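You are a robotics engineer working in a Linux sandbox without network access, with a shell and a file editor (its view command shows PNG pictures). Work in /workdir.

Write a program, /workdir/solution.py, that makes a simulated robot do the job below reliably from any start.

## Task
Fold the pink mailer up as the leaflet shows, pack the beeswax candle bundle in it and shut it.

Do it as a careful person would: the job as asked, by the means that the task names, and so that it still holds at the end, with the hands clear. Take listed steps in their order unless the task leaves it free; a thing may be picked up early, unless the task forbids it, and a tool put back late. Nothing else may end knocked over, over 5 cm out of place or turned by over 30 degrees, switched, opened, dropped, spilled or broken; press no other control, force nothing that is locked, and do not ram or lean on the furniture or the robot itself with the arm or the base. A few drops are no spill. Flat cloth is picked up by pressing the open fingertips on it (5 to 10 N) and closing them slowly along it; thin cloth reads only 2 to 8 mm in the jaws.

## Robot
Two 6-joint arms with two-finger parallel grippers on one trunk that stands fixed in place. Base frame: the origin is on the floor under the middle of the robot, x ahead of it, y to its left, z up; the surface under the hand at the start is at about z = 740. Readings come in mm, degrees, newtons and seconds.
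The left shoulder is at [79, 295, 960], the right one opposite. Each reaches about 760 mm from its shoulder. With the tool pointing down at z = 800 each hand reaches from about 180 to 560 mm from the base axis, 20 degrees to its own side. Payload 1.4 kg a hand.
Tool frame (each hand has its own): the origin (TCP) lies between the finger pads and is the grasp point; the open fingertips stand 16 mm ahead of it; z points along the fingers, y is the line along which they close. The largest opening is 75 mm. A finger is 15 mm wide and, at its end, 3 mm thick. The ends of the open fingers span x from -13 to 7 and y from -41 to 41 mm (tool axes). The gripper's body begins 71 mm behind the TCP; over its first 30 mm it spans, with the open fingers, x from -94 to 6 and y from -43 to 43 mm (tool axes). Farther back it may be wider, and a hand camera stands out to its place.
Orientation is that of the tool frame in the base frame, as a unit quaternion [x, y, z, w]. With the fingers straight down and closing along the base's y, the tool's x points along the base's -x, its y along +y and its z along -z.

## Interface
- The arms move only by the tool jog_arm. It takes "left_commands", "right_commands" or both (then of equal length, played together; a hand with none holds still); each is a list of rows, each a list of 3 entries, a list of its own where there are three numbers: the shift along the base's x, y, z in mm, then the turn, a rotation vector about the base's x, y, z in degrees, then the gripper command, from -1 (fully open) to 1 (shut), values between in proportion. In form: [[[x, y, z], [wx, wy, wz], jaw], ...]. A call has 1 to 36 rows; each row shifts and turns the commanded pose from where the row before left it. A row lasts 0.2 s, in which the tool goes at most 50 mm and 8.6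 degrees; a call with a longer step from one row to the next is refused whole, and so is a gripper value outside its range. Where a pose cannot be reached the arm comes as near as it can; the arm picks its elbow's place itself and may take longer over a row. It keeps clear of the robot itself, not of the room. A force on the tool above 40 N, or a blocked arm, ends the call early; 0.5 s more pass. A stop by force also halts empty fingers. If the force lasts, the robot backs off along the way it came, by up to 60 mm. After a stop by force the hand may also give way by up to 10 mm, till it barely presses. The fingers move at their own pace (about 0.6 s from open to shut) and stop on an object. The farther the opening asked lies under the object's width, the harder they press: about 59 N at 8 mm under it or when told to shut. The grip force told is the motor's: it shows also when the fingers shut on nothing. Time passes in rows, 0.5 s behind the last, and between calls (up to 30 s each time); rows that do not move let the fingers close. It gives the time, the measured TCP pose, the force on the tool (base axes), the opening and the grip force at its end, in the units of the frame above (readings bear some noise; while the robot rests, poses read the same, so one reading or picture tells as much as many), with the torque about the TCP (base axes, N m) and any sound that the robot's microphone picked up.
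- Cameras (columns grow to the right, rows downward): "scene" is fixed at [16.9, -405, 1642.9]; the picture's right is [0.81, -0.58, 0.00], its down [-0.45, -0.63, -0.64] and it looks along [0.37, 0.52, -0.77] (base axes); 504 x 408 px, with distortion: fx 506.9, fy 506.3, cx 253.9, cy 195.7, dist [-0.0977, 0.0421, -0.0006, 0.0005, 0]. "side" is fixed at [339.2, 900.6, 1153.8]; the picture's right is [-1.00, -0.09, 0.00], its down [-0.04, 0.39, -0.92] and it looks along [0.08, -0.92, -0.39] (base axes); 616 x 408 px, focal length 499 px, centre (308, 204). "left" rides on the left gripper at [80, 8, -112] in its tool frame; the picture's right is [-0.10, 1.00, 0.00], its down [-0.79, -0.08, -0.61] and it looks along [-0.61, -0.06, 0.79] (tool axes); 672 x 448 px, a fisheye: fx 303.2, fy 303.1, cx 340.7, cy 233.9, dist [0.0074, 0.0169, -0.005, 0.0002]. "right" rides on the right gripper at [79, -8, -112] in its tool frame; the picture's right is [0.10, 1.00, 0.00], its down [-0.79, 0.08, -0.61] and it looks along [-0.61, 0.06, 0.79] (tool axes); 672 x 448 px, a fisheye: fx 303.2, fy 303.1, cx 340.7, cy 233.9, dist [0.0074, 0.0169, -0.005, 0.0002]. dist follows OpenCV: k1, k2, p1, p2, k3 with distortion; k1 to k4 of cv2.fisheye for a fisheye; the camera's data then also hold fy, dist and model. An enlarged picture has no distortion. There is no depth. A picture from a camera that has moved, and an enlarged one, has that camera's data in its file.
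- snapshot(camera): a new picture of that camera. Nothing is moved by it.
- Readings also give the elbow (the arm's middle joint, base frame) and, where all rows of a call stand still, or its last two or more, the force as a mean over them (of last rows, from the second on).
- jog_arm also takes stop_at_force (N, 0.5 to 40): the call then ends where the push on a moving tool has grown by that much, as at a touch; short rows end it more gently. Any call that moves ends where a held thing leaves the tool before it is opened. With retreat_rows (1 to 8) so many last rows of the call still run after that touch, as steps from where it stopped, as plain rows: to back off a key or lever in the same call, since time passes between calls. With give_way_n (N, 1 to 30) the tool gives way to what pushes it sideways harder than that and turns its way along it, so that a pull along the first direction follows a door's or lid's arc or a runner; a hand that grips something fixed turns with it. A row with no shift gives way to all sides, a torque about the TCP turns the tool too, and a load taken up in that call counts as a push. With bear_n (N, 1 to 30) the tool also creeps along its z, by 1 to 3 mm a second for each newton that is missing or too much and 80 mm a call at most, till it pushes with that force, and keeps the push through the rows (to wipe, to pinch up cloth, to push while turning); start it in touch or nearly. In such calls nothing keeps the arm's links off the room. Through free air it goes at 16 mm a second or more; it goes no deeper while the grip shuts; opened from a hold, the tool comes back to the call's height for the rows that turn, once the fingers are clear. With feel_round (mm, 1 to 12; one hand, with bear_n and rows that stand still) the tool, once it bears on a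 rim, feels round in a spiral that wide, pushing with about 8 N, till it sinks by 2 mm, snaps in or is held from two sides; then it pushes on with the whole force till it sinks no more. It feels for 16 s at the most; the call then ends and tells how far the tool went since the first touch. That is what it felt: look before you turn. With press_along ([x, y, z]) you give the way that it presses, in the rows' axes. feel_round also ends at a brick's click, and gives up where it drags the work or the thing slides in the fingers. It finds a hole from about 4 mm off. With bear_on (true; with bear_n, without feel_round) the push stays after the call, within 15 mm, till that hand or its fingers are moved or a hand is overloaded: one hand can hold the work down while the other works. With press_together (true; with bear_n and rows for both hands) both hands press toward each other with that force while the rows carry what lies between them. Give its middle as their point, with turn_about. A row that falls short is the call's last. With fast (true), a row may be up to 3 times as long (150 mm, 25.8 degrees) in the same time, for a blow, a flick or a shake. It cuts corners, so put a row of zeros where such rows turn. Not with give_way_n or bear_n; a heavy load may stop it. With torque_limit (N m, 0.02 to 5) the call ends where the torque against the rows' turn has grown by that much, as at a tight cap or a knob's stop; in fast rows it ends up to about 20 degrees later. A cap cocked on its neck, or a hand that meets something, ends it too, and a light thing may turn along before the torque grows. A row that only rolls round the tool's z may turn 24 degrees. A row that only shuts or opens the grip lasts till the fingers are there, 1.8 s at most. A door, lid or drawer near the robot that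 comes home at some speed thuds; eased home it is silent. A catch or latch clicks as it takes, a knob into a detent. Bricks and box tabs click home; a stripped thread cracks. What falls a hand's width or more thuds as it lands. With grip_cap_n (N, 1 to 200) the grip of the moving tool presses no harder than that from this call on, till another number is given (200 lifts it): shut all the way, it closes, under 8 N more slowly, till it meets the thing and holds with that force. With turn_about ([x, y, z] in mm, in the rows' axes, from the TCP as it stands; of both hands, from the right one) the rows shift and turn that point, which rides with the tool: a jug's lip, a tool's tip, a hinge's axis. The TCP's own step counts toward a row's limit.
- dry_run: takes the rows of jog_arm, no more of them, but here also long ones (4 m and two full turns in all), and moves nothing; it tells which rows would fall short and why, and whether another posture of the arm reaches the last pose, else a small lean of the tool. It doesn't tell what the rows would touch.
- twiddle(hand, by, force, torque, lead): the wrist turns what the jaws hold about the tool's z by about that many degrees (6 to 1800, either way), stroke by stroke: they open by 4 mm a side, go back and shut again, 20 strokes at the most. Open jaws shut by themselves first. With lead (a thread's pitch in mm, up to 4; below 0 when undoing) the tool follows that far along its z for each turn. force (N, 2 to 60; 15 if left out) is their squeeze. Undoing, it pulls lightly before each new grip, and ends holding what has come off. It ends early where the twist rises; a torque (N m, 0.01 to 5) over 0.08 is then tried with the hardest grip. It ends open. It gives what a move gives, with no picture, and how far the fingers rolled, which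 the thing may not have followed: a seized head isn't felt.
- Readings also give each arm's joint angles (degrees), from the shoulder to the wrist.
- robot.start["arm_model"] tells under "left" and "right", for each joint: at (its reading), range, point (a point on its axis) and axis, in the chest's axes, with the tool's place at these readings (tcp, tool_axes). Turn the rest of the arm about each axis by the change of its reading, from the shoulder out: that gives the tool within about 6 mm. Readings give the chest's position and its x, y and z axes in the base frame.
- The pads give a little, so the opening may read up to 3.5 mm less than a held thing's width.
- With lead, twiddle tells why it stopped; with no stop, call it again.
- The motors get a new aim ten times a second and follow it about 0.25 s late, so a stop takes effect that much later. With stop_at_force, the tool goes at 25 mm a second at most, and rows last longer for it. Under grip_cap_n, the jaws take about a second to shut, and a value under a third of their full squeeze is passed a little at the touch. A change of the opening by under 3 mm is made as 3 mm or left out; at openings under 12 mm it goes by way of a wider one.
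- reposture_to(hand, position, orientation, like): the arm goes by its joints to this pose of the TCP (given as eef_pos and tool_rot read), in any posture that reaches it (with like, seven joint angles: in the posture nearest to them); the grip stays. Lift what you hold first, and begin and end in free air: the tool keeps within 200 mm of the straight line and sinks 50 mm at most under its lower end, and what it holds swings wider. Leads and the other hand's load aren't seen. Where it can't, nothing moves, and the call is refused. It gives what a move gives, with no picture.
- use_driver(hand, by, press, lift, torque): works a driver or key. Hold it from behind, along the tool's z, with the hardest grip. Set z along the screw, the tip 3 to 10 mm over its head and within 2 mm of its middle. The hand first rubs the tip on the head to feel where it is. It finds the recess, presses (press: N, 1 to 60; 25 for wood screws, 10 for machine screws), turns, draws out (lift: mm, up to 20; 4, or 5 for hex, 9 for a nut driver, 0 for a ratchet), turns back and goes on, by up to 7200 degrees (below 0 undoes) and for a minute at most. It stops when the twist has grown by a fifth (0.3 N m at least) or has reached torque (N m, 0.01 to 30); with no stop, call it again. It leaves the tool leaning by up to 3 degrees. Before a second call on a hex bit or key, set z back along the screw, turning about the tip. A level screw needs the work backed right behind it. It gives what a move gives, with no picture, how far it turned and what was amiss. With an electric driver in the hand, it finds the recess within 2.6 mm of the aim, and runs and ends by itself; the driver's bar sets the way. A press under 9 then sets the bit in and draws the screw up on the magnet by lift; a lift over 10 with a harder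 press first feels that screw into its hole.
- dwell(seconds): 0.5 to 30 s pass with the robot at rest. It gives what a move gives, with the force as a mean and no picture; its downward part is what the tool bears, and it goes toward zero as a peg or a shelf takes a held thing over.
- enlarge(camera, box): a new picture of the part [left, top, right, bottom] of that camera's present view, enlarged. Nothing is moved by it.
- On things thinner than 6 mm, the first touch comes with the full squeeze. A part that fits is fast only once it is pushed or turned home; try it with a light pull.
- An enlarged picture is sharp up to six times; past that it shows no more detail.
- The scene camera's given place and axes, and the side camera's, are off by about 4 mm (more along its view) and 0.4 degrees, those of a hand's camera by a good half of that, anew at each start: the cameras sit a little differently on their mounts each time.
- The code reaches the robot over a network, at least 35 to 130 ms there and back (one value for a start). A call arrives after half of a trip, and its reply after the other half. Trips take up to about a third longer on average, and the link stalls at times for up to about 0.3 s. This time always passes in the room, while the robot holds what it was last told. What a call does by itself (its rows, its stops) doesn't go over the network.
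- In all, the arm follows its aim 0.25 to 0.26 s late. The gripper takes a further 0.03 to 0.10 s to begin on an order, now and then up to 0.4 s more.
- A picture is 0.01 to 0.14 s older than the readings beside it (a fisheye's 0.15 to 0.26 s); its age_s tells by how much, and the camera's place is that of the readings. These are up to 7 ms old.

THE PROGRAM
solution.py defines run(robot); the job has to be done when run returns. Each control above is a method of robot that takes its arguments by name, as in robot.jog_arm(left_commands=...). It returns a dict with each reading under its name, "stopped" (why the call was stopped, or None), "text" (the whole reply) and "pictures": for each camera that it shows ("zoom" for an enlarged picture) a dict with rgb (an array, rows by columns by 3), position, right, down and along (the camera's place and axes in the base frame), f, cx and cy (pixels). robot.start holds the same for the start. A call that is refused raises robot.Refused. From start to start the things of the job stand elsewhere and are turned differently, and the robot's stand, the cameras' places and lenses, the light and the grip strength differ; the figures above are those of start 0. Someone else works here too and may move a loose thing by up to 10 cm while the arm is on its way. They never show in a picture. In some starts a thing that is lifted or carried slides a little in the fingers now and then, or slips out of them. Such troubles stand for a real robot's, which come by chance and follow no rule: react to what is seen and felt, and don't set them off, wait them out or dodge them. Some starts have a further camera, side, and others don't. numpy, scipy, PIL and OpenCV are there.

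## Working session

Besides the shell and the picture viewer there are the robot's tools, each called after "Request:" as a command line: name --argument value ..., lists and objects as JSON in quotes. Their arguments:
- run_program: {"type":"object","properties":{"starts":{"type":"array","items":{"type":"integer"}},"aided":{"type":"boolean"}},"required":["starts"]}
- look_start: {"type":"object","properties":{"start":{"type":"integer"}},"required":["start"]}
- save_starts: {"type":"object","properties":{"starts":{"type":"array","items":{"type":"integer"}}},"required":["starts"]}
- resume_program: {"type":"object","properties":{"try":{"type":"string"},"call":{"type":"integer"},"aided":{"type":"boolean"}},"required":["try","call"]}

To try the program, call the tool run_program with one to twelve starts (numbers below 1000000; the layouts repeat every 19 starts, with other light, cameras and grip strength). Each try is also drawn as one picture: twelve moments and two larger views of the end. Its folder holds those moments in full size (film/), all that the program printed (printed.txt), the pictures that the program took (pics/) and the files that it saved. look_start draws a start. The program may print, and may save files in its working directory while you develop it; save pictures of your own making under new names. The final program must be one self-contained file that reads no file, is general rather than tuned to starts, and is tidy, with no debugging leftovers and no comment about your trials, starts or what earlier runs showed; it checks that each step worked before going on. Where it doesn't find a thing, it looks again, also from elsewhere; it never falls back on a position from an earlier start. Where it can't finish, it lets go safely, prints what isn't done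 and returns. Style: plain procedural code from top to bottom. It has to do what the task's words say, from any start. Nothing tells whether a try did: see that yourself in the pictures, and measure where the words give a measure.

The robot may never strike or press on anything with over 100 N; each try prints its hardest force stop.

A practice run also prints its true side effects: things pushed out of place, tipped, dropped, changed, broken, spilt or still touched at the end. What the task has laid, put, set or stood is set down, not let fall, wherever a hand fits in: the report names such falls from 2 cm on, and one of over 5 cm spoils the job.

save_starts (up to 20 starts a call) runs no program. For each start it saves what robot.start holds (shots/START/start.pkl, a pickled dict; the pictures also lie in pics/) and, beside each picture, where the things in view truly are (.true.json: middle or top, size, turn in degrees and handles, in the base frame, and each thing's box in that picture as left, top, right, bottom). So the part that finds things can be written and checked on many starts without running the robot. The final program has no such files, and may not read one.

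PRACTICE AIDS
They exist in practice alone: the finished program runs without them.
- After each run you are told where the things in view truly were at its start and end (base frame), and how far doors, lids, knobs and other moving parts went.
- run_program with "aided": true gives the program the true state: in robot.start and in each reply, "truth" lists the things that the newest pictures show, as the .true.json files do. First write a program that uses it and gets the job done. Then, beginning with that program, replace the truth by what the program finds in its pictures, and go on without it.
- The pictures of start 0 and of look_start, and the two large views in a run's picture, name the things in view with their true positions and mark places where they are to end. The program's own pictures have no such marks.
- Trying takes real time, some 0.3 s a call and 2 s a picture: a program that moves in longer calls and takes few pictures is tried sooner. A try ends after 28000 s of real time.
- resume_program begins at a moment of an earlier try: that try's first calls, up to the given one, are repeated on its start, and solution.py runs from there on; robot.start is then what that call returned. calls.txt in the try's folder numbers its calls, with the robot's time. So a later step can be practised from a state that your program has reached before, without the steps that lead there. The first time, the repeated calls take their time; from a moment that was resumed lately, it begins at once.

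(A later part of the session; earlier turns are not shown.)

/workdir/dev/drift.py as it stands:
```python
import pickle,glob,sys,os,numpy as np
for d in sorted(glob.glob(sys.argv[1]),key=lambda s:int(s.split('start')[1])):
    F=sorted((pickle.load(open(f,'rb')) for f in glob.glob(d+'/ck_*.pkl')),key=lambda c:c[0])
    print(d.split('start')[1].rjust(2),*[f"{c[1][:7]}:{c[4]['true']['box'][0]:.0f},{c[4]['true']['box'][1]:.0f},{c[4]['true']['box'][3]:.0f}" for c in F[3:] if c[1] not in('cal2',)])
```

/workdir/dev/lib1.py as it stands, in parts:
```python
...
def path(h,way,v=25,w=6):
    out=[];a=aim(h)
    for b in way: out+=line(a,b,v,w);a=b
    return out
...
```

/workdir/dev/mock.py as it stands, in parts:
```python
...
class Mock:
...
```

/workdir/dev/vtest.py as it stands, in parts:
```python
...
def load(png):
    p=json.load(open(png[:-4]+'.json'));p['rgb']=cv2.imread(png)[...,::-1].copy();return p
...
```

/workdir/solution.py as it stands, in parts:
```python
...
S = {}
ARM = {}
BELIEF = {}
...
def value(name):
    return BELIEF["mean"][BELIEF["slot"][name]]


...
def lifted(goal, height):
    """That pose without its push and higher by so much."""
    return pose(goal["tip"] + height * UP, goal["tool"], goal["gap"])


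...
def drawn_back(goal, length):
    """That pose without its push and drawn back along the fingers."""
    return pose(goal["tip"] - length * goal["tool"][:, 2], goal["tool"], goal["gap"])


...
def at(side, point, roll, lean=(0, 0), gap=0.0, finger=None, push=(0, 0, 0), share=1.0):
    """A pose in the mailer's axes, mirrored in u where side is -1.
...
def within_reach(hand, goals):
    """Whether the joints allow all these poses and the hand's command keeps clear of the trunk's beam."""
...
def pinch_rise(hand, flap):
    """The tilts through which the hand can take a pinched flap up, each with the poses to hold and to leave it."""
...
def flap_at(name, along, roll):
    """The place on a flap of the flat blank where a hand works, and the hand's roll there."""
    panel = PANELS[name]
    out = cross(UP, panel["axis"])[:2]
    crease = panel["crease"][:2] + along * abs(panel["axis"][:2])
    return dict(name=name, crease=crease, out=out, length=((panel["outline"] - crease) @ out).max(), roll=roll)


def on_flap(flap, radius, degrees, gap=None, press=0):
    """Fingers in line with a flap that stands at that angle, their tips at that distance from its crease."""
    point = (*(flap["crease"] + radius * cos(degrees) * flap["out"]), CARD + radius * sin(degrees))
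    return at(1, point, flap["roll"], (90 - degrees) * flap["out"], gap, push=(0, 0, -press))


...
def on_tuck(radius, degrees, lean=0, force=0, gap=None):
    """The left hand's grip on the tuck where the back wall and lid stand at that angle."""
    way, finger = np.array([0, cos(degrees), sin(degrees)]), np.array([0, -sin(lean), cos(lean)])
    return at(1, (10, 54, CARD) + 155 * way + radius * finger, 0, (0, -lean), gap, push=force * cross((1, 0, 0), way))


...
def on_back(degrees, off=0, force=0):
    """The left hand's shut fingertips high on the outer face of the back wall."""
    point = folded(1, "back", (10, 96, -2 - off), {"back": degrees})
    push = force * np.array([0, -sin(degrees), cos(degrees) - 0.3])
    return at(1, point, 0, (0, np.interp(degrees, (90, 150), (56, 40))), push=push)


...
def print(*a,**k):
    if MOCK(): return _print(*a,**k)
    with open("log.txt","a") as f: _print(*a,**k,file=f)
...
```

```bash
cd /workdir; cat src/e_job.py; cat dev/s1.py; cat mk.sh; cat dev/harness.py
```

```text
# ---------------------------------------------------------------- the job

def release():
    """Both hands let go of what they touch and park, the one that holds the mailer down last."""
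    for hand in sorted(ARM, key=lambda name: ARM[name]["push"].any()):
        for _ in range(3):
            try:
                if not is_parked(hand):
                    ARM[hand]["gap"] = min(opening(hand) + 25, 75) if opening(hand) > 0.8 else 0
                    move({hand: [raised(hand, 0)]}, rest=3, grip_cap_n=200)
                    let_go(hand)
                break
            except Trouble as trouble:
                print(f"letting go: {trouble}")
    S["hold"] = None


def recover(*names):
    """After a failed deed both hands let go and look; the named folds may have gone anywhere."""
    release()
    bent("lid", angle("lid"), 3, 8)
    for name in names:
        expect(name, angle(name), 30)
    for hand in ARM:
        move({hand: [pose((310, sign(hand) * 240, 925), yawed(-30 * sign(hand)) @ DOWN)]}, rest=2)
        look(hand)
    park()


def ensure(what, done, deed, *args, folds=()):
    """Repeats a deed, each time from how things are then seen to be, till it is done."""
    tries = 0
    while not done(tries):
        tries += 1
        if tries > 9:
            raise Trouble(what + " did not work")
        try:
            deed(*args)
        except Trouble as trouble:
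            print(f"{what}: {trouble}")
            show('trouble')  #D
            recover(*folds)


def fold_to(name, least, deed, *args):
    """Repeats a deed till a fold stands at that angle or, after several tries, at a little less."""
    ensure("folding the " + name, lambda tries: angle(name) >= least - max(tries - 1, 0), deed, *args, folds=[name])


def find_mailer():
    """Finds the blank and the table's near edge, which sets the two places where the mailer is worked on."""
    move({hand: [parked(hand)] for hand in ARM}, rest=2)
    expect("place", (350, 120, 0), 0)
    scene = take_picture("scene")
    if not (see(scene) or see(take_picture("left")) or see(take_picture("right"))):
        raise Trouble("the flat mailer is not seen")
    points, _, table = top_view(scene, 0)
    edge = points[table][:, 0].min()
    S.update(across=(max(edge + 30, 300), 60, 0), facing=(max(edge + 75, 376), 0, -90), hold=None, done=set())
    print(edge, EDGE.get(layout()))  #D


def calibrate():
    """Each hand views the blank from several sides, which tells the errors of its camera and joints."""
    for hand in ARM:
        k = sign(hand)
        for shift, roll, lean in (((-10, 30, 130), -25, (-10, 0)), ((0, 60, 100), -95, (0, 25)),
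                                  ((-20, 0, 110), -55, (-15, -10)), ((0, 80, 140), 5, (-10, 20))):
            x, y, z = box_frame()[1] + np.array(shift) * [1, k, 1]
            tool = turned(cross(UP, (lean[0], k * lean[1], 0))) @ yawed(k * roll) @ DOWN
            views = [pose((np.clip(x, 330, 390), k * (max(k * y, -40) + nearer), z), tool, 75) for nearer in (0, 40, 80, 120)]
            for view in [view for view in views if within_reach(hand, [view])][:1]:
                move({hand: [view]}, rest=2, free=True)
                picture = take_picture(hand)
                see_fingertips(picture)
                follow(picture)
        move({hand: [parked(hand)]})


def clear_bundle():
    """Lays the bundle aside, out of the way of the blank."""
    S["aside"] = np.array([S["facing"][0] + 14, -350])
    ensure("laying the bundle aside", lambda _: "aside" in S["done"], set_aside)
    park()


def lies_at(station):
    off = value("place") - station
    return np.linalg.norm(off[:2]) < 22 and abs(wrap(off[2])) < 8


def fetch_blank():
    """Slides the blank on by a raised flap or, where none is in reach, draws it nearer."""
    park()
    choice = choose_handle(S["across"])
    if not choice:
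        handle, spot = ((0, -54, 0), (300, 80, TABLE)) if value("place")[2] > -72 else ((85, 167, 0), (375, 60, TABLE))
        shift = spot - from_box(handle)
        shift *= min(1, 75 / np.linalg.norm(shift))
        hand = drag_blank(shift)
        expect("place", value("place") + [*0.9 * shift[:2], 0], [10, 10, 4])
        look(hand)
        return
    hand, flap = choice
    ignore(flap['name'])  #D
    fold_to(flap["name"], 28, pinch_up, hand, flap)
    carry(hand, flap, S["across"])
    if flap["name"] != "front":
        ensure("flattening the " + flap["name"], lambda _: angle(flap["name"]) < 28, flatten, hand, flap)


def bring_blank():
    ensure("fetching the blank", lambda _: lies_at(S["across"]), fetch_blank)
    park()


def raise_front():
    ignore('front')  #D
    fold_to("front", 83, fold_front)


def raise_back():
    ignore('tuck')  #D
    fold_to("back", 74, swing_back)


def raise_back2():
    fold_to("back", 85, press_back)
    if S["hold"]:
        let_go("right")
        S["hold"] = None


def turn_mailer():
    ignore('front')  #D
    move({"left": [at(1, (10, 130, 235), 0, (-5, 15)), at(1, (10, 20, 232), 0, (-5, 10))]})
    ensure("turning the mailer", lambda _: lies_at(S["facing"]), carry, "left", flap_at("front", 25, 0), S["facing"])


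def fold_ears():
    ignore('back ear', 'front ear')  #D
    for side in (-1, 1):
        for wall in ("back", "front"):
            fold_to(named(side, wall + " ear"), 72, fold_ear, side, wall)
            fold_to(wall, 76, square_wall, side, wall)
    for wall in ("front", "back"):
        fold_to(wall, 85, square_wall, 1, wall)


def close_side(side):
    """Rolls a side wall over its ears and presses it home."""
    ignore('outer', 'top', 'inner')  #D
    for wall in ("front", "back"):
        fold_to(wall, 84, square_wall, side, wall)
    fold_to(named(side, "outer"), 24, lift_side, side)
    roll_side(side)
    click_side(side)


def lock_side(side):
    S["clicks"] = 0
    ensure(f"locking the {worker(side)} wall", lambda _: S["clicks"] >= 2, close_side, side,
           folds=[named(side, part) for part in ("outer", "top", "inner")])


def fold_lid_flaps():
    for side in (-1, 1):
        fold_to(named(side, "wing"), 82, fold_wing, side)
    fold_to("tuck", 36, fold_tuck)


def pack_bundle():
    face_mailer()
    ensure("packing the bundle", lambda _: "packed" in S["done"], pack)


def close_mailer():
    ignore('lid', 'tuck')  #D
    shut_lid()
def ears1():
    for wall in ("back", "front"):
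        fold_to(named(-1, wall + " ear"), 72, fold_ear, -1, wall);fold_to(wall, 76, square_wall, -1, wall)
def side1(): lock_side(1)
def side2(): lock_side(-1)
def cal2(): calibrate()
def run(robot): stages(robot,find_mailer,calibrate,clear_bundle,bring_blank,cal2,raise_front,raise_back,raise_back2,turn_mailer,ears1,fold_ears,side1,side2,fold_lid_flaps,pack_bundle,close_mailer)
#!/bin/bash
# mk.sh file [checkpoint.pkl] : builds dev solution.py from src/*.py + harness + dev/file
cd /workdir; (cat src/[a-y]_*.py dev/harness.py; echo "RESUME='$( [ -n "$2" ] && base64 -w0 $2)'"; cat dev/$1) > solution.py
[ -n "$2" ] && python3 -c "import pickle;print('resume at call',pickle.load(open('$2','rb'))[:2])"
[ -z "$NOMOCK" ] && python3 dev/mock.py ${ST:-6}
# ======== dev harness
import pickle,base64
np.set_printoptions(precision=1,suppress=True,linewidth=200)
TRUE={'front wall':'front','back wall':'back','lid':'lid','tuck flap':'tuck'}
for _s in('left','right'):
    for _a,_b in(('front ear','front ear'),('back ear','back ear'),('lid wing','wing'),('outer wall','outer'),('wall top','top'),('inner wall','inner')): TRUE[_s+' '+_a]=_s+' '+_b
def MOCK(): return getattr(S['robot'],'mock',0) is True
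def note_truth(r):
    T=S.setdefault('true',{})
    for t in r.get('truth') or []:
        n=t['name']
        if n=='pink mailer': T['box']=(*t['centre'],t['yaw'],t.get('tilt'))
        elif n=='beeswax candle bundle': T['bundle']=(*t['centre'],t['yaw'])
        elif 'now' in t: T[TRUE[n[12:]]]=t['now'];S.setdefault('seen',{})[TRUE[n[12:]]]=r.get('clock',S['reading']['clock']+.01)
class Counted:
    def __init__(s,r,n): s.r=r;s.n=n
    def __getattr__(s,k):
        f=getattr(s.r,k)
        if not callable(f) or k=='Refused': return f
        def g(**a):
            s.n+=1;r=f(**a);note_truth(r)
            if k in('jog_arm','dwell'):
                ex=[l for l in r['text'].split('\n') if l and not any(l.startswith(k) for k in('clock','left_','right_','chest','left joints allow','right joints allow','stops so far'))]
                if ex: print('  !!',r['clock'],ex,*([r[h+'_ft_force'] for h in ARM] if r['stopped'] else []))
            return r
        return g
def short(k): return 'lid' if k=='lid' else ''.join(w[0] for w in k.split())+('' if ' ' in k else k[1])
def show(tag='',shot=None,only=None):
    if MOCK(): return
    if shot: S['robot'].snapshot(camera=shot)
    T=S.get('true',{});now=max(S.get('seen',{0:0}).values())
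    o=' '.join(f"{short(k)}={v:.0f}{'' if S['seen'][k]==now else '?'}"+(f'/{angle(k):.0f}' if abs(v-angle(k))>3 else '') for k,v in T.items() if k in PANELS and max(abs(v),abs(angle(k)))>2.5 and (any(x in k for x in only) if only else abs(v-90)>7 or abs(v-angle(k))>3 or 'wing' in k or k in('lid','tuck')))
    if 'box' in T and not only: o+=f" | box {to_box(np.array(T['box'][:3])).round()} {wrap(T['box'][3]-value('place')[2]):.0f}"+(f" tilt {T['box'][4]}" if T['box'][4] else '')
    print(f"[{S['reading']['clock']:.0f}] {tag}: {o}".replace('. ',' ').replace('.]',']'))
def err(h):
    if MOCK(): return ''
    m=measured(h);a=aimed(h);A=box_frame()[0]
    return f"e{(m[0]-a['tip'])@A} r{turn_of(m[1]@a['tool'].T)@A} F{np.round(np.array(S['reading'][h+'_ft_force'])@A)} w{opening(h):.1f} g{S['reading'][h+'_finger_force']:.0f}".replace('. ',' ').replace('.]',']').replace('  ',' ')
def ignore(*k): S['ignore']=k
def tru(k): return S.get('true',{}).get(k,0)
_see=see
CHEAT=False
SIDE=("front","back","outer","top","inner")
_print=print
def print(*a,**k):
    if MOCK(): return _print(*a,**k)
    with open("log.txt","a") as f: _print(*a,**k,file=f)
def see(pic):
    pickle.dump((ARM,BELIEF,{k:v for k,v in pic.items() if k not in('pink','tint','clear')},S.get('true')),open(f"see_{S.get('nsee',0)+1:03d}.pkl",'wb'))
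    if CHEAT:
        for k in PANELS:
            if k in S.get('true',{}):
                i=BELIEF['slot'][k];value(k)[:]=S['true'][k];BELIEF['cov'][i,:]=0;BELIEF['cov'][:,i]=0;BELIEF['cov'][i,i]=1
    ok=_see(pic);S['nsee']=S.get('nsee',0)+1
    if not ok: print('SEE FAILED',S['nsee'],pic['name'],np.round(S['votes']))
    elif not MOCK():
        T=S['true'];now=max(S['seen'].values());bad=[f'{short(k)} {T[k]:.0f}/{angle(k):.0f}({doubt(k)[0]:.0f})' for k in FOLDS if k in T and S['seen'][k]==now and abs(T[k]-angle(k))>6]
        if bad: print('  see',S['nsee'],pic['name'][0],*bad)
    return ok
def photo(name,point=None,size=70,cam='side'):
    if MOCK(): return
    c=S['cams'][cam]
    x,y=project(c,camera_of(dict(c,name=cam)),from_box(point if point is not None else (0,0,60)));Hh,Ww=c['shape']
    x=min(max(x,size),Ww-size);y=min(max(y,size),Hh-size)
    im=S['robot'].enlarge(camera=cam,box=[int(x-size),int(y-size),int(x+size),int(y+size)])['pictures']['zoom']['rgb']
    cv2.imwrite(f'ph_{name}.png',(255*(im[...,::-1]/255.)**.7).astype('u1'))
def stages(robot,*steps):
    ck=pickle.loads(base64.b64decode(RESUME)) if RESUME else None
    robot=Counted(robot,ck[0] if ck else 0);names=[f.__name__ for f in steps]
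    if ck:
        ARM.update(ck[2]);BELIEF.update(ck[3]);S.update(ck[4]);S['robot']=robot
        for h in ARM: ARM[h].setdefault('strain',np.zeros(6));ARM[h].setdefault('checks',0)
        S.setdefault('hold',None);S.setdefault('clicks',0);S.setdefault('done',set())
        if MOCK(): robot.r.P={h:ARM[h]['command'] for h in ARM};robot.r.r=dict(S['reading'],truth=[])
        steps=steps[names.index(ck[1])+1:]
    else:
        S.update(robot=robot,reading=robot.start);note_truth(robot.start);start_belief();start_arms()
        S['cams']={k:dict({a:b for a,b in v.items() if a!='rgb'},shape=v['rgb'].shape[:2]) for k,v in robot.start['pictures'].items()}
    for f in steps:
        S['stage']=f.__name__;S['ignore']=()
        try: f()
        except Trouble as e:
            if MOCK(): raise
            print('TROUBLE',e);_print(S['stage'],'TROUBLE',str(e)[:80]);show('end');return
        show('end')
        if not MOCK():
            st={k:({a:b for a,b in v.items() if a!='pictures'} if k=='reading' else v) for k,v in S.items() if k!='robot'}
            pickle.dump((robot.n,f.__name__,ARM,BELIEF,st),open(f'ck_{f.__name__}.pkl','wb'));print(f'== {f.__name__} call {robot.n}')

EDGE={14:303,13:250,16:250}
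def layout():
    L=[(445,175),(233,217),(309,56),(312,102),(276,292),(352,92),(323,268),(303,-69),(385,165),(312,97),(328,188),(322,77),(264,147),(398,123),(479,18),(269,149),(386,48),(321,130),(388,251)]
    return int(np.argmin(np.linalg.norm(np.array(L)-S['true']['box'][:2],axis=1)))
```

```bash
cd /workdir; cat dev/mock.py; echo ------; cat dev/w1.py; echo -----; cat dev/ve.py; echo -----; cat dev/ov.py; echo ----; cat mockall.sh; cat dev/sumlog.py; ls runs | tail -15; df -h . | tail -1
```

```text
import sys,pickle,json,io,contextlib,numpy as np,cv2
sys.path.insert(0,'/workdir')
from scipy.spatial.transform import Rotation as Rot
import solution as so
def grid(*ax): return np.array(np.meshgrid(*ax)).reshape(3,-1).T
def finger_pts():
    P=[]
    for h in list(np.arange(0,30,2.5))+list(np.arange(30,81,4.)):
        x0=-np.interp(h,[0,36,50,58,63,80],[7,37,58,78,94,94]);t=np.interp(h,[0,60,62,80],[2.5,18,22,22])
        for x in np.linspace(x0,6,int((6-x0)/4)+2): P+= [(x,0,-h),(x,t,-h)]
    return np.array(P)
FP=finger_pts()
BODY=np.vstack([grid(np.linspace(-94,6,21),np.linspace(-43,43,18),[-82,-100]),
  np.array([(-44+29*np.cos(a),29*np.sin(a),-h) for a in np.linspace(0,6.28,24) for h in range(100,216,6)]),
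  grid(np.arange(-15,80,4.),[-5,5],[-140,-150]),grid(np.linspace(70,104,8),np.linspace(-22,22,9),np.linspace(-118,-155,8))])
def ball(r,n=60):
    k=np.arange(n)+.5;z=1-2*k/n;a=k*2.39996;return r*np.c_[np.sqrt(1-z*z)*np.cos(a),np.sqrt(1-z*z)*np.sin(a),z]
def cloud(h,q,gap):
    a=so.ARM[h];tcp,R,Jm,P=so.forward(a['chain'],q+np.radians(so.value(h+' joints')));tip=tcp+so.value(h+' shift')+R@so.TIP
    f=FP+[0,gap/2,0];F=np.vstack([f,f*[1,-1,1]])@R.T+tip
    w=tip+R@[-44,0,-187];d=P[4]-w;d/=np.linalg.norm(d)
    rest=[BODY@R.T+tip]+[w+d*k+ball(35,150) for k in(50,70)]+[P[3]+ball(38)]+[P[3]+(P[2]-P[3])*k+ball(40) for k in(.2,.4,.6,.8,1)]
    return F,np.vstack(rest)
from scipy.spatial import cKDTree
MASK={}
for n,p in so.PANELS.items():
    m=np.ones((700,700),'u1');cv2.fillPoly(m,[((p['outline']+350)*16).astype('i4')],0,shift=4);MASK[n]=cv2.distanceTransform(m,cv2.DIST_L2,5)
def panel_dist(X,ignore=()):
    L=so.to_box(X);out={}
    for n,(R,t) in so.panel_places().items():
        if any(i==n or n.endswith(' '+i) for i in ignore): continue
        l=(X-t)@R;ij=np.clip(np.round(l[:,:2]+350).astype(int),0,699);d=np.hypot(MASK[n][ij[:,1],ij[:,0]],np.maximum(abs(l[:,2]-1.3)-1.3,0));k=d.argmin();out[n]=(d[k],L[k])
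    return out
REC={}
def record():
    st=so.S.get('stage');r=REC.setdefault(st,{});C={h:cloud(h,so.ARM[h]['q'],so.ARM[h]['gap']) for h in so.ARM};A={h:np.vstack(C[h]) for h in C}
    def put(k,d,info=''):
        if d<r.get(k,(99,))[0]: r[k]=(d,info)
    put('hands',cKDTree(A['left'][::3]).query(A['right'][::3],distance_upper_bound=60)[0].min(),f"{so.aimed('left')['tip'].round()}{so.aimed('right')['tip'].round()}")
    for h in C:
        X=np.vstack(cloud(h,so.ARM[h]['q']+so.lead_of(so.ARM[h]),so.ARM[h]['gap']));X=X[X[:,0]<230];X=X[abs(X[:,1])<460]
        tp=so.to_box(so.aimed(h)['tip']).round()
        if len(X): put(h[0]+' beam',np.hypot(np.maximum(X[:,0]-150,0),np.maximum(abs(X[:,2]-875)-45,0)).min(),tp)
        put(h[0]+' table',np.vstack([C[h][1],C[h][0][np.tile(FP[:,2]<-25,2)]])[:,2].min()-740,tp)
        lo,hi=so.ARM[h]['chain']['range'].T;m=np.degrees(np.minimum(so.ARM[h]['q']-lo,hi-so.ARM[h]['q']));put(h[0]+' joint',m.min(),f'J{m.argmin()+1}{tp}')
        if 1:
            X=np.vstack([C[h][1],C[h][0][np.tile(FP[:,2]<-12,2)]])
            for n,(d,p) in panel_dist(X,so.S.get('ignore',())).items():
                if p[2]>14: put(h[0]+' '+n,d,f'tip{tp}@{p.round()}')
class Mock:
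    mock=True
    class Refused(Exception): pass
    def __init__(s,st):
        s.start=pickle.load(open(f'/workdir/shots/{st%19}/start.pkl','rb'));s.start['truth']=json.load(open(f'/workdir/shots/{st%19}/pics/000_scene.true.json'))['things']
        s.P={h:so.read_pose(s.start,h) for h in('left','right')};s.r=dict(s.start,text='',truth=[],stopped=None)
    def jog_arm(s,**k):
        r=dict(s.r);n=0
        for h in s.P:
            n=max(n,len(k.get(h+'_commands',[])));a=so.ARM[h];r[h+'_gripper_width']=max(a['gap'],2);r[h+'_finger_force']=10
            if h+'_commands' in k and so.inverse(a['chain'],*a['command']) is None: print('command out of reach',file=sys.stderr)
            r[h+'_joint angles']=np.insert(np.degrees(a['q']),2,0);p,R=so.forward(a['chain'],a['q'])[:2];r[h+'_eef_pos']=p;r[h+'_tool_rot']=Rot.from_matrix(R).as_quat()
        r['clock']+=.6+.2*n;s.r=r;return r
    def snapshot(s,**k): return s.r
    def enlarge(s,**k): return s.r
    def dwell(s,**k): return s.r
_move=so.move
def move(ways,step=30,swivel=7,rest=1,free=False,**k):
    steps={h:so.in_steps(h,g,min(step,20),min(swivel,6)) for h,g in ways.items()};keep={h:(so.ARM[h]['q'],so.ARM[h]['gap'],so.ARM[h]['push']) for h in ways}
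    for i in range(max(map(len,steps.values()))):
        for h,g in steps.items():
            g=g[min(i,len(g)-1)];q=so.joints_for(h,g,-99)
            if q is None or so.joints_for(h,g) is None: print('UNREACH',so.S.get('stage'),h,so.to_box(g['tip']),None if q is None else np.degrees(q).round(),file=sys.stderr);raise SystemExit
            so.ARM[h].update(q=q,gap=g['gap'],push=g['push'])
        record()
    for h in ways: so.ARM[h].update(q=keep[h][0],gap=keep[h][1],push=keep[h][2])
    _move(ways,step,swivel,rest,False,**k)
so.move=move
def see(p):
    if so.doubt('place')[0]>200: b=so.S['true']['box'];so.value('place')[:]=b[0],b[1],b[3]
    so.BELIEF['cov']=np.eye(len(so.BELIEF['cov']))*.3;so.S['votes']=(99,0);return True
so.find_bundle=lambda p:dict(centre=np.array(so.S['true']['bundle'][:2]) if so.S['stage']=='clear_bundle' else np.array(so.S['aside']),yaw=so.S['true']['bundle'][3] if so.S['stage']=='clear_bundle' else 0,whole=True)
so.top_view=lambda p,h:(np.array([[so.EDGE.get(so.layout(),100),0]]),0,np.array([True]))
so.settle=lambda p,q:(0,np.zeros(1),0);so.see=see;so.take_picture=lambda c:dict(name=c);so.see_fingertips=lambda p:None
if __name__=='__main__':
    m=Mock(int(sys.argv[1]));b=io.StringIO()
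    try:
        with contextlib.redirect_stdout(b): so.run(m)
        print('mock ok',round(m.r['clock']))
    except SystemExit: pass
    except Exception as e:
        import traceback;print(b.getvalue()[-300:]);print(''.join(traceback.format_tb(e.__traceback__)[-3:]),repr(e))
    lim=lambda k:45 if k=='hands' else 28 if 'beam' in k else 7
    for st,r in REC.items():
        o='; '.join(f'{k} {d:.0f} {i}' for k,(d,i) in r.items() if d<lim(k))
        if o: print(st+':',o.replace('. ',' ').replace('  ',' ').replace('.]',']'))
------
import sys;sys.path.insert(0,'/workdir/dev')
from mock import *
from solution import *
S['robot']=Mock(6)
n,name,A,B,St=pickle.load(open('/workdir/runs/093_start4/ck_side1.pkl','rb'));ARM.update(A);BELIEF.update(B);S.update(St)
value('place')[:]=376,0,-90
for h in ARM: value(h+' joints')[:]=0;value(h+' shift')[:]=0;ARM[h]['heading']=np.zeros(6)
for k,v in {**side_folds(1,90,80,100,90,90),**side_folds(-1,90,80,100,90,90),'front':88,'back':88,'lid':0,'tuck':0,'left wing':0,'right wing':0}.items(): value(k)[:]=v
def test(tag,gw,gh):
    C={};Cc={}
    for h,g in (('right',gw),('left',gh)):
        ARM[h].update(q=joints_for(h,g,-99),push=g['push'],gap=g['gap'])
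        C[h]=cloud(h,ARM[h]['q'],g['gap']);Cc[h]=np.vstack(cloud(h,ARM[h]['q']+lead_of(ARM[h]),g['gap']))
    X=Cc['right'];beam=np.hypot(np.maximum(X[:,0]-150,0),np.maximum(abs(X[:,2]-875)-45,0)).min()
    d,i=cKDTree(np.vstack(C['left'])).query(np.vstack(C['right']));dc=cKDTree(Cc['left']).query(Cc['right'])[0].min()
    P={h:panel_dist(np.vstack([C[h][1],C[h][0][np.tile(FP[:,2]<-12,2)]])) for h in C}
    print(tag,f'beam {beam:.0f} hands {d.min():.0f} cmd {dc:.0f} at',to_box(np.vstack(C['right'])[d.argmin()]).round(),*[f'{h[0]}:{k} {v[0]:.0f}' for h in P for k,v in P[h].items() if v[0]<10 and k in('front','back','lid','right wing','left top','left wing')])
H=lambda p=(-33,-8),r=10,l=(-35,-12):at(1,(*p,2),r,l,push=(0,0,-12))
def W(lu,lv,v,press,tq,gap=15):
    g=at(1,(88.5,v,8),90,(lu,lv),gap,(-1,0),(3,0,-press));g['push'][3:]-=tq*box_frame()[0][:,1];return g
test('old drag',at(1,(88.5,-12,9),90,(-4,-26),18,(-1,0),(7,0,-7)),H())
test('old deep',at(1,(83,-12,7),90,(0,-29),28,push=(-3,0,-5)),H())
for a in ((-8,-26,-12,17,500),(-8,-26,-12,11,500),(-6,-26,-12,11,450,13),(-6,-23,-16,11,450,13),(-6,-23,-14,14,450,13)): test(a,W(*a),H())
for h in (H((-36,-8),10,(-38,-12)),H((-33,-8),0,(-35,-12)),H((-33,-8),20,(-35,-12)),H((-33,0),10,(-35,-12)),H((-33,-8),10,(-40,-12))): test('h',W(-6,-23,-14,14,450,13),h)
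-----
# ve.py [-v] globs : fit dumped looks, report errors against truth
import sys;sys.path.insert(0,'/workdir/dev')
from ov import *
from multiprocessing import Pool
def short(k): return 'lid' if k=='lid' else ''.join(w[0] for w in k.split())+('' if ' ' in k else k[1])
def one(f):
    pic,T=restore(f);b={k:(angle(k),doubt(k)[0]) for k in list(PANELS)[1:]};t=time.time();ok=see(pic)
    e=to_box(np.array(T['box'][:3]))[:2];y=wrap(T['box'][3]-value('place')[2])
    bad=[f"{short(k)} {T[k]:.0f}:{b[k][0]:.0f}({b[k][1]:.0f})>{angle(k):.0f}({doubt(k)[0]:.0f})" for k in b if k in T and abs(angle(k)-T[k])>4.5]
    return f,ok,np.array(S['votes']).round(),e.round(),round(y,1),bad,[abs(angle(k)-T[k]) for k in b if k in T and b[k][1]>3.5],time.time()-t,pic['name']
if __name__=='__main__':
    F=[f for g in sys.argv[1:] for f in sorted(glob.glob(g))]
    with Pool(2) as p: R_=p.map(one,F)
    for r in R_:
        if not r[1] or r[5] or abs(r[3]).max()>6 or abs(r[4])>2: print(r[0][5:].replace('_start','s').replace('see_','')[:-4],r[8][0],'' if r[1] else 'FAIL',*r[2:5],'; '.join(r[5]))
    E=np.array(sum((r[6] for r in R_),[]));print(len(R_),'looks, failed',sum(not r[1] for r in R_),'fold err median',np.median(E).round(1),'>5:',(E>5).sum(),'>10:',(E>10).sum(),'of',len(E),'time',round(np.mean([r[7] for r in R_]),2))
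-----
# ov.py out.png true|belief scale files... : overlays of dumped looks
import sys;sys.path.insert(0,'/workdir/dev')
from vtest import *
def restore(f):
    A,B,p,T=pickle.load(open(f,'rb'));ARM.update(A);BELIEF.update(B);S['robot']=R();S['robot'].p=p
    if 'q' in p: S['reading']={p['name']+'_joint angles':np.insert(np.degrees(p['q']),2,0)}
    return take_picture(p['name']),T
def to_truth(T,place=True):
    for k,v in T.items():
        if k in PANELS: value(k)[:]=v
    if place: value('place')[:]=T['box'][0],T['box'][1],T['box'][3]
if __name__=='__main__':
    ims=[]
    for f in sys.argv[4:]:
        pic,T=restore(f)
        if sys.argv[2]=="true": to_truth(T)
        if sys.argv[2]=="fit": see(pic)
        pic['rgb']=(255*(pic['rgb']/255.)**.7).astype('u1');ims.append(overlay(pic,float(sys.argv[3])))
    H=max(i.shape[0] for i in ims);W=max(i.shape[1] for i in ims);ims=[cv2.copyMakeBorder(i,0,H-i.shape[0],0,W-i.shape[1],0) for i in ims]
    if len(ims)%2 and len(ims)>1: ims.append(ims[0]*0)
    cv2.imwrite(sys.argv[1],np.vstack([np.hstack(ims[k:k+2]) for k in range(0,len(ims),2)]))
----
#!/bin/bash
# mockall.sh 'grep-pattern' starts...
p=$1; shift
for i in "$@"; do echo $i; done | xargs -P2 -I{} sh -c "python3 dev/mock.py {} 2>&1 | grep -v '^mock ok' | grep -E '$p' | cut -c1-330 | sed 's/^/{} /'"
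import sys,re,glob
for d in sorted(glob.glob(sys.argv[1]),key=lambda s:int(s.split('start')[1])):
    out=[];t='0'
    for l in open(d+'/log.txt'):
        m=re.match(r'\[(\d+)\]',l)
        if m: t=m[1]
        if l.startswith('=='): out.append(f'|{l.split()[1]}@{t}')
        elif re.match(r'w-?\d',l): 
            m=re.search(r' a(-?\d+) ',l);out.append(f"P{m[1] if m else 'x'}")
        elif '!!' in l:
            if 'passed its limit' in l: out.append('STOP'+('L' if '(left' in l else 'R')+t)
            elif 'leant' in l: out.append('LEAN'+t)
            elif 'heard' in l: out.append('<'+re.search(r'heard: ([^\']*)',l)[1].replace(', ',',')+'>')
            elif 'left the tool' in l: out.append('~')
            else: out.append('!!'+l[12:60].strip())
        elif l.startswith('TROUBLE') or 'SEE FAILED' in l: out.append(l.strip()[:60])
        elif re.match(r'[a-z ]+: (a move|the |some|a fin)',l) and 'passed its' not in l: out.append('{'+l.strip()[:70]+'}')
    import itertools
    out=[k+(f'x{n}' if n>1 else '') for k,n in ((k,len(list(g))) for k,g in itertools.groupby([re.sub(r'SEE FAILED (\d+) (.).*',r'SF\1\2',o) for o in out if o!='~']))]
    print(d.split('_')[-1],' '.join(out).replace('|find_mailer','|f').replace('|calibrate','|c').replace('|clear_bundle','|cb'))
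094_start15
094_start17
094_start7
095_start0
095_start1
095_start13
095_start14
095_start15
095_start17
095_start2
095_start3
095_start4
095_start6
095_start7
095_start9
/dev/vda        252G  6.7G   75G   9% /
```

```bash
cd /workdir; NOMOCK=1 ./mk.sh s1.py; cat > dev/r1.py <<'E'
import sys;sys.path.insert(0,'/workdir/dev')
from mock import *
from solution import *
for st in (3,4,14):
    S['robot']=Mock(6)
    n,name,A,B,St=pickle.load(open(f'/workdir/runs/095_start{st}/ck_raise_front.pkl','rb'));ARM.update(A);BELIEF.update(B);S.update(St)
    print(st,S['across'],value('place'))
    x0=S['across'][0]
    for dx in (-25,0,25):
      for yaw in (-8,0,8):
        o=[]
        for y in range(0,121,15):
            value('place')[:]=x0+dx,y,yaw
            flap=flap_at('tuck',10,0);n=len(pinch_rise('left',flap));radius=26
            a=within_reach('left',[on_tuck(radius,a,0,min(a/6,2)) for a in range(0,85,6)])
            L=None
            for lean in range(24,-1,-3):
                if within_reach('left',[on_tuck(radius,a,lean*max(a-60,0)/92,min(a/30-1,3)) for a in range(44,153,6)]+[on_tuck(radius,a,lean*(a-86)/60) for a in range(140,85,-6)]+[lifted(on_tuck(radius,88),50)]): L=lean;break
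            f=len(pinch_rise('left',flap_at('front',25,0)))
            fo=within_reach('left',[on_flap(flap_at('front',25,0),28,a,None,(a-80)/14) for a in np.linspace(90,150,9)])
            rs=within_reach('right',[at(1,(15,-58,2),0,(0,-58),push=(0,0,-8)),at(1,(15,-70,100),0,(0,-58)),at(1,(25,28,2),0,(0,-25),push=(0,0,-15))])
            pb=within_reach('left',[at(1,(10,185,190),0,(0,25)),drawn_back(on_back(80,18),70),on_back(80),on_back(152,force=7),at(1,(10,130,235),0,(-5,15)),at(1,(10,20,232),0,(-5,10))])
            o.append(f"{y}:{n}{'' if a else 'A'}/{L}/{f}{'' if fo else 'O'}{'' if rs else 'R'}{'' if pb else 'P'}")
        print(dx,yaw,*o)
E
python3 dev/r1.py
```

```text
3 (300, 60, 0) [287.  130.4   2.8]
-25 -8 0:18/9/0R 15:18/12/0R 30:18/12/0R 45:18/12/0R 60:18/12/0R 75:18/12/0R 90:18/12/0R 105:18/12/0R 120:18/12/0R
-25 0 0:0/9/4P 15:0/12/3RP 30:0/12/3RP 45:0/15/2RP 60:0/18/2RP 75:0/21/2RP 90:0/21/2RP 105:0/24/1RP 120:0/24/1RP
-25 8 0:0A/9/4OP 15:0A/9/4OP 30:0A/12/3OP 45:0A/15/3OP 60:0A/18/3OP 75:0A/18/3OP 90:0A/21/3OP 105:0A/24/3OP 120:0A/24/3OP
0 -8 0:18/6/18 15:18/9/18 30:18/12/18R 45:18/15/18R 60:18/18/18R 75:18/21/18R 90:18/24/18R 105:18/24/18R 120:18/24/18R
0 0 0:18/6/18 15:18/9/18 30:18/12/18 45:18/12/18 60:18/15/18 75:18/18/18 90:18/21/18 105:18/24/18 120:18/24/18
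0 8 0:0A/6/14P 15:0A/9/14P 30:0A/9/14P 45:0A/12/14P 60:0A/15/15P 75:0A/15/16P 90:0A/18/18P 105:0A/21/18P 120:0A/21/18P
25 -8 0:18/3/18 15:18/6/18 30:18/9/18 45:18/12/18 60:18/15/18 75:18/18/18 90:18/21/18 105:18/24/18 120:18/24/18
25 0 0:18/3/18 15:18/6/18 30:18/9/18 45:18/12/18 60:18/12/18 75:18/15/18 90:18/18/18 105:18/21/18 120:18/21/18
25 8 0:18/3/18 15:18/6/18 30:18/6/18 45:18/9/18 60:18/12/18 75:18/15/18 90:18/15/18 105:18/18/18 120:18/21/18
4 (300, 60, 0) [294.6  90.7   4.4]
-25 -8 0:18/6/0R 15:18/9/0R 30:18/12/0R 45:18/12/0R 60:18/12/0R 75:18/12/0R 90:18/12/0R 105:18/12/0R 120:18/12/0R
-25 0 0:0/6/6RP 15:0/9/6RP 30:0/12/5RP 45:0/12/5RP 60:0/15/4RP 75:0/18/4RP 90:0/18/4RP 105:0/21/4RP 120:0/24/4RP
-25 8 0:0A/6/5OP 15:0A/9/5OP 30:0A/9/5OP 45:0A/12/5OP 60:0A/15/4OP 75:0A/15/4OP 90:0A/18/4OP 105:0A/18/4OP 120:0A/21/4OP
0 -8 0:18/None/18 15:18/6/18R 30:18/9/18R 45:18/12/18R 60:18/15/18R 75:18/18/18R 90:18/18/18R 105:18/21/18R 120:18/24/18R
0 0 0:18/3/18 15:18/6/18 30:18/9/18 45:18/9/18 60:18/12/18 75:18/15/18 90:18/18/18 105:18/18/18 120:18/21/18
0 8 0:0A/3/18P 15:0A/6/18P 30:0A/6/18P 45:0A/9/18P 60:0A/12/18P 75:0A/12/18P 90:0A/15/18P 105:0A/18/18P 120:0A/18/18P
25 -8 0:18/None/18 15:18/None/18 30:18/None/18 45:18/None/18 60:18/12/18 75:18/15/18 90:18/18/18 105:18/18/18 120:18/21/18
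25 0 0:18/None/18 15:18/None/18 30:18/6/18 45:18/9/18 60:18/9/18 75:18/12/18 90:18/15/18 105:18/15/18 120:18/18/18
25 8 0:18/None/18 15:18/3/18 30:18/6/18 45:18/6/18 60:18/9/18 75:18/12/18 90:18/12/18 105:18/15/18 120:18/15/18
14 (np.float64(332.0), 60, 0) [336.3  71.5   0. ]
-25 -8 0:18/None/18 15:18/None/18 30:18/None/18 45:18/None/18 60:18/None/18 75:18/None/18 90:18/15/18 105:18/18/18 120:18/21/18
-25 0 0:18/None/18 15:18/None/18 30:18/None/18 45:18/None/18 60:18/9/18 75:18/12/18 90:18/15/18 105:18/15/18 120:18/18/18
-25 8 0:0/None/18P 15:0/None/18P 30:0/None/18P 45:0/6/18P 60:0/9/18P 75:0/9/18P 90:0/12/18P 105:0/15/18P 120:0/15/18P
0 -8 0:18/None/0 15:18/None/18 30:18/None/18 45:18/None/18 60:18/None/18 75:18/None/18 90:18/None/18 105:18/None/18 120:18/None/18
0 0 0:18/None/0 15:18/None/18 30:18/None/18 45:18/None/18 60:18/None/18 75:18/None/18 90:18/None/18 105:18/None/18 120:18/15/18
0 8 0:18/None/0 15:18/None/18 30:18/None/18 45:18/None/18 60:18/None/18 75:18/None/18 90:18/9/18 105:18/12/18 120:18/12/18
25 -8 0:18/None/0 15:18/None/0 30:18/None/18 45:18/None/18 60:18/None/18 75:18/None/18 90:18/None/18 105:18/None/18 120:18/None/18P
25 0 0:18/None/0 15:18/None/0 30:18/None/18 45:18/None/18 60:18/None/18 75:18/None/18 90:18/None/18 105:18/None/18 120:18/None/18
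25 8 0:18/None/0 15:18/None/0 30:18/None/0 45:18/None/18 60:18/None/18 75:18/None/18 90:18/None/18 105:18/None/18 120:18/None/18
```

```bash
cd /workdir; python3 dev/drift.py 'runs/095_*' 2>&1 | cut -c1-260; for s in 0 4 13; do echo == $s; awk '/== side2/,/== fold_lid_flaps/' runs/095_start$s/log.txt | cut -c1-170 | grep -v '^e\[' | tail -22; done
```

```text
 0 bring_b:302,80,2 raise_f:303,82,4 raise_b:298,93,3 raise_b:301,91,3 turn_ma:378,2,-89 ears1:380,4,-89 fold_ea:382,2,-89 side1:390,-2,-87 side2:393,2,-87 fold_li:384,-12,-90 pack_bu:384,-11,-90 close_m:382,-11,-87
 1 bring_b:295,83,1 raise_f:295,86,2 raise_b:292,77,2 raise_b:295,76,2 turn_ma:377,0,-90 ears1:378,1,-89 fold_ea:379,1,-90 side1:383,-2,-89 side2:385,0,-89 fold_li:402,-6,-89 pack_bu:401,3,-93 close_m:419,-23,-105
 2 bring_b:294,61,0 raise_f:299,82,2 raise_b:289,82,0 raise_b:290,81,0 turn_ma:387,6,-89 ears1:388,7,-89 fold_ea:391,4,-89 side1:386,-8,-90 side2:390,-3,-90 fold_li:406,-9,-89 pack_bu:409,14,-96 close_m:396,7,-91
 3 bring_b:295,61,0 raise_f:294,129,2
 4 bring_b:289,70,1 raise_f:293,89,4 raise_b:290,84,4 raise_b:293,81,4 turn_ma:380,-2,-89 ears1:382,-1,-89 fold_ea:385,-3,-89 side1:387,-6,-89 side2:389,-3,-89 fold_li:403,-10,-89 pack_bu:405,4,-94 close_m:408,4,-92
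 6 bring_b:287,66,1 raise_f:291,95,3
 7 bring_b:302,70,-1 raise_f:300,72,1 raise_b:297,64,1 raise_b:298,62,1 turn_ma:380,7,-89 ears1:381,8,-88 fold_ea:383,6,-89 side1:385,4,-89 side2:388,9,-88 fold_li:400,5,-88 pack_bu:400,5,-89 close_m:336,-68,-109
 9 bring_b:297,62,0 raise_f:297,80,1 raise_b:292,78,0 raise_b:296,77,0 turn_ma:386,6,-89 ears1:387,7,-89 fold_ea:389,5,-89 side1:395,-3,-89 side2:398,-1,-89 fold_li:402,-7,-93 pack_bu:385,16,-94 close_m:391,18,-93
13 bring_b:285,67,-2 raise_f:289,89,-1 raise_b:287,87,-1 raise_b:297,84,-1 turn_ma:379,5,-89 ears1:381,7,-89 fold_ea:383,5,-89 side1:384,4,-89 side2:388,7,-89 fold_li:407,0,-90 pack_bu:375,-1,-92 close_m:379,-1,-89
14 bring_b:327,59,1 raise_f:328,76,0 raise_b:326,72,0 raise_b:329,71,2 turn_ma:377,12,-89 ears1:378,12,-89 fold_ea:381,10,-89 side1:383,8,-89 side2:387,14,-89 fold_li:389,13,-84 pack_bu:388,11,-84
15 bring_b:311,81,1 raise_f:309,83,3 raise_b:302,83,2 raise_b:308,82,3 turn_ma:387,1,-89 ears1:389,3,-89 fold_ea:390,2,-89 side1:392,1,-89 side2:393,3,-89 fold_li:406,2,-90 pack_bu:405,1,-90 close_m:403,1,-88
17 bring_b:297,76,1 raise_f:298,76,3 raise_b:293,77,3 raise_b:294,74,4 turn_ma:376,5,-89 ears1:378,7,-89 fold_ea:380,6,-89 side1:389,-9,-87 side2:374,6,-90 fold_li:393,-3,-91 pack_bu:391,-3,-93 close_m:387,-3,-89
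== 0
== side2 call 712
hold e[ 0.9 -1.5 1 ] r[-0.2 -0.4 -0.3] F[ 2 -2 18] w0.0 g43
[1421] left wing: lw=13/0 lid=8
[1425] left wing: lw=84/0 lid=8?
[1430] left wing: lw=117/0 lid=2/6
[1434] left wing: lw=148/0 lid=0/6
which [133.  89.  81.  73.]
hold e[-3.4 -1.8 2 ] r[-0.2 0.6 0.3] F[-4 -5 18] w0.0 g44
[1478] right wing: lid=3? rw=10/1
[1482] right wing: lid=3? rw=83/1
[1486] right wing: lid=2 rw=120/1
[1490] right wing: lid=0 rw=148/1
which [133.  80.  59.  57.]
[1523] carried: lw=88? lid=5 rbe=90/86 rfe=90/85 tu=-14? rw=83/88 | box [  9 -25   3] -2
hold e[-2.7 1.4 1.5] r[-0  0.5 0.4] F[-5 -4 19] w0.0 g44
[1548] gripped: lw=87 lid=5 tu=-2/-12 rw=83
[1552] leant: lw=87 lid=-1/6 tu=56/-12 rw=83
[1556] back: lw=87 lid=-36/6 rbe=90?/86 rfe=90/85 tu=94/-12 rw=83 | box [3 9 1] -0
[1568] end: ba=89/86 fr=90/93 lw=87 lid=-18 rbe=90?/86 rfe=90/85 tu=49 rw=83 | box [4 7 1] -1
== fold_lid_flaps call 812
== 4
== side2 call 544
hold e[-0.7 -0.6 3.4] r[-0.3 -0 -0.1] F[ 3 -3 19] w0.0 g37
[1034] left wing: lid=8 lw=20/5
[1039] left wing: lid=8? lw=88/5
[1043] left wing: lid=4 lw=120/5
[1047] left wing: lid=1/6 lw=148/5
which [134.  90.  74.  74.]
hold e[-3.4 -2  1.8] r[-0.6 0.4 0.2] F[-4 -2 19] w0.0 g39
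[1089] right wing: lid=4? rw=42/15
[1094] right wing: lid=4? rw=79/15
[1098] right wing: lid=2 rw=125/15
[1102] right wing: lid=2 rw=148/15
which [137.  95.  84.  77.]
hold e[-3.4 -2.2 2.3] r[-0.5 0.4 0.6] F[-5 -3 20] w0.0 g39
[1140] gripped: lid=5 lw=88 tu=-2/-12 rw=88
[1145] leant: lid=1/4 lw=88 tu=55/-12 rw=88
[1148] back: fr=90/86 ba=84/90 lid=-32/4 lw=88 tu=94/-12 rw=88 | box [10  8  1] -0
[1160] end: lid=-16 lw=88 tu=49 rw=88 | box [9 6 1] 0
== fold_lid_flaps call 634
== 13
== side2 call 519
hold e[ 2.8 -1.6 2.2] r[-0.3 -0.5 -0.2] F[ 4 -3 18] w0.0 g40
[913] left wing: lw=12/-0 lid=9
[917] left wing: lw=85/-0 lid=10?
[921] left wing: lw=120/-0 lid=4/7
[925] left wing: lw=148/-0 lid=2/7
which [139.  92.  76.  78.]
hold e[-3.3 -0.5 1.8] r[-0.5 0.2 0.5] F[-4 -3 17] w0.0 g41
[965] right wing: lid=5? rw=13/2
[969] right wing: lid=5? rw=92/2
[973] right wing: lid=4 rw=122/2
[977] right wing: lid=2 rw=152/2
which [135.  90.  85.  74.]
hold e[-2.3 0.6 1.8] r[0.3 0.4 0.5] F[-5 -2 20] w0.0 g41
[1015] gripped: lw=88 lid=5 rw=90 tu=-2/-12
[1019] leant: lw=88 lid=1/5 rw=90 tu=54/-12
[1023] back: ba=84/89 lw=88 lid=-33/5 rw=90 tu=94/-12 | box [12 10  1] -1
[1034] end: lw=88 lid=-16 rw=90 tu=47 | box [12  9  1] -1
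== fold_lid_flaps call 609
```

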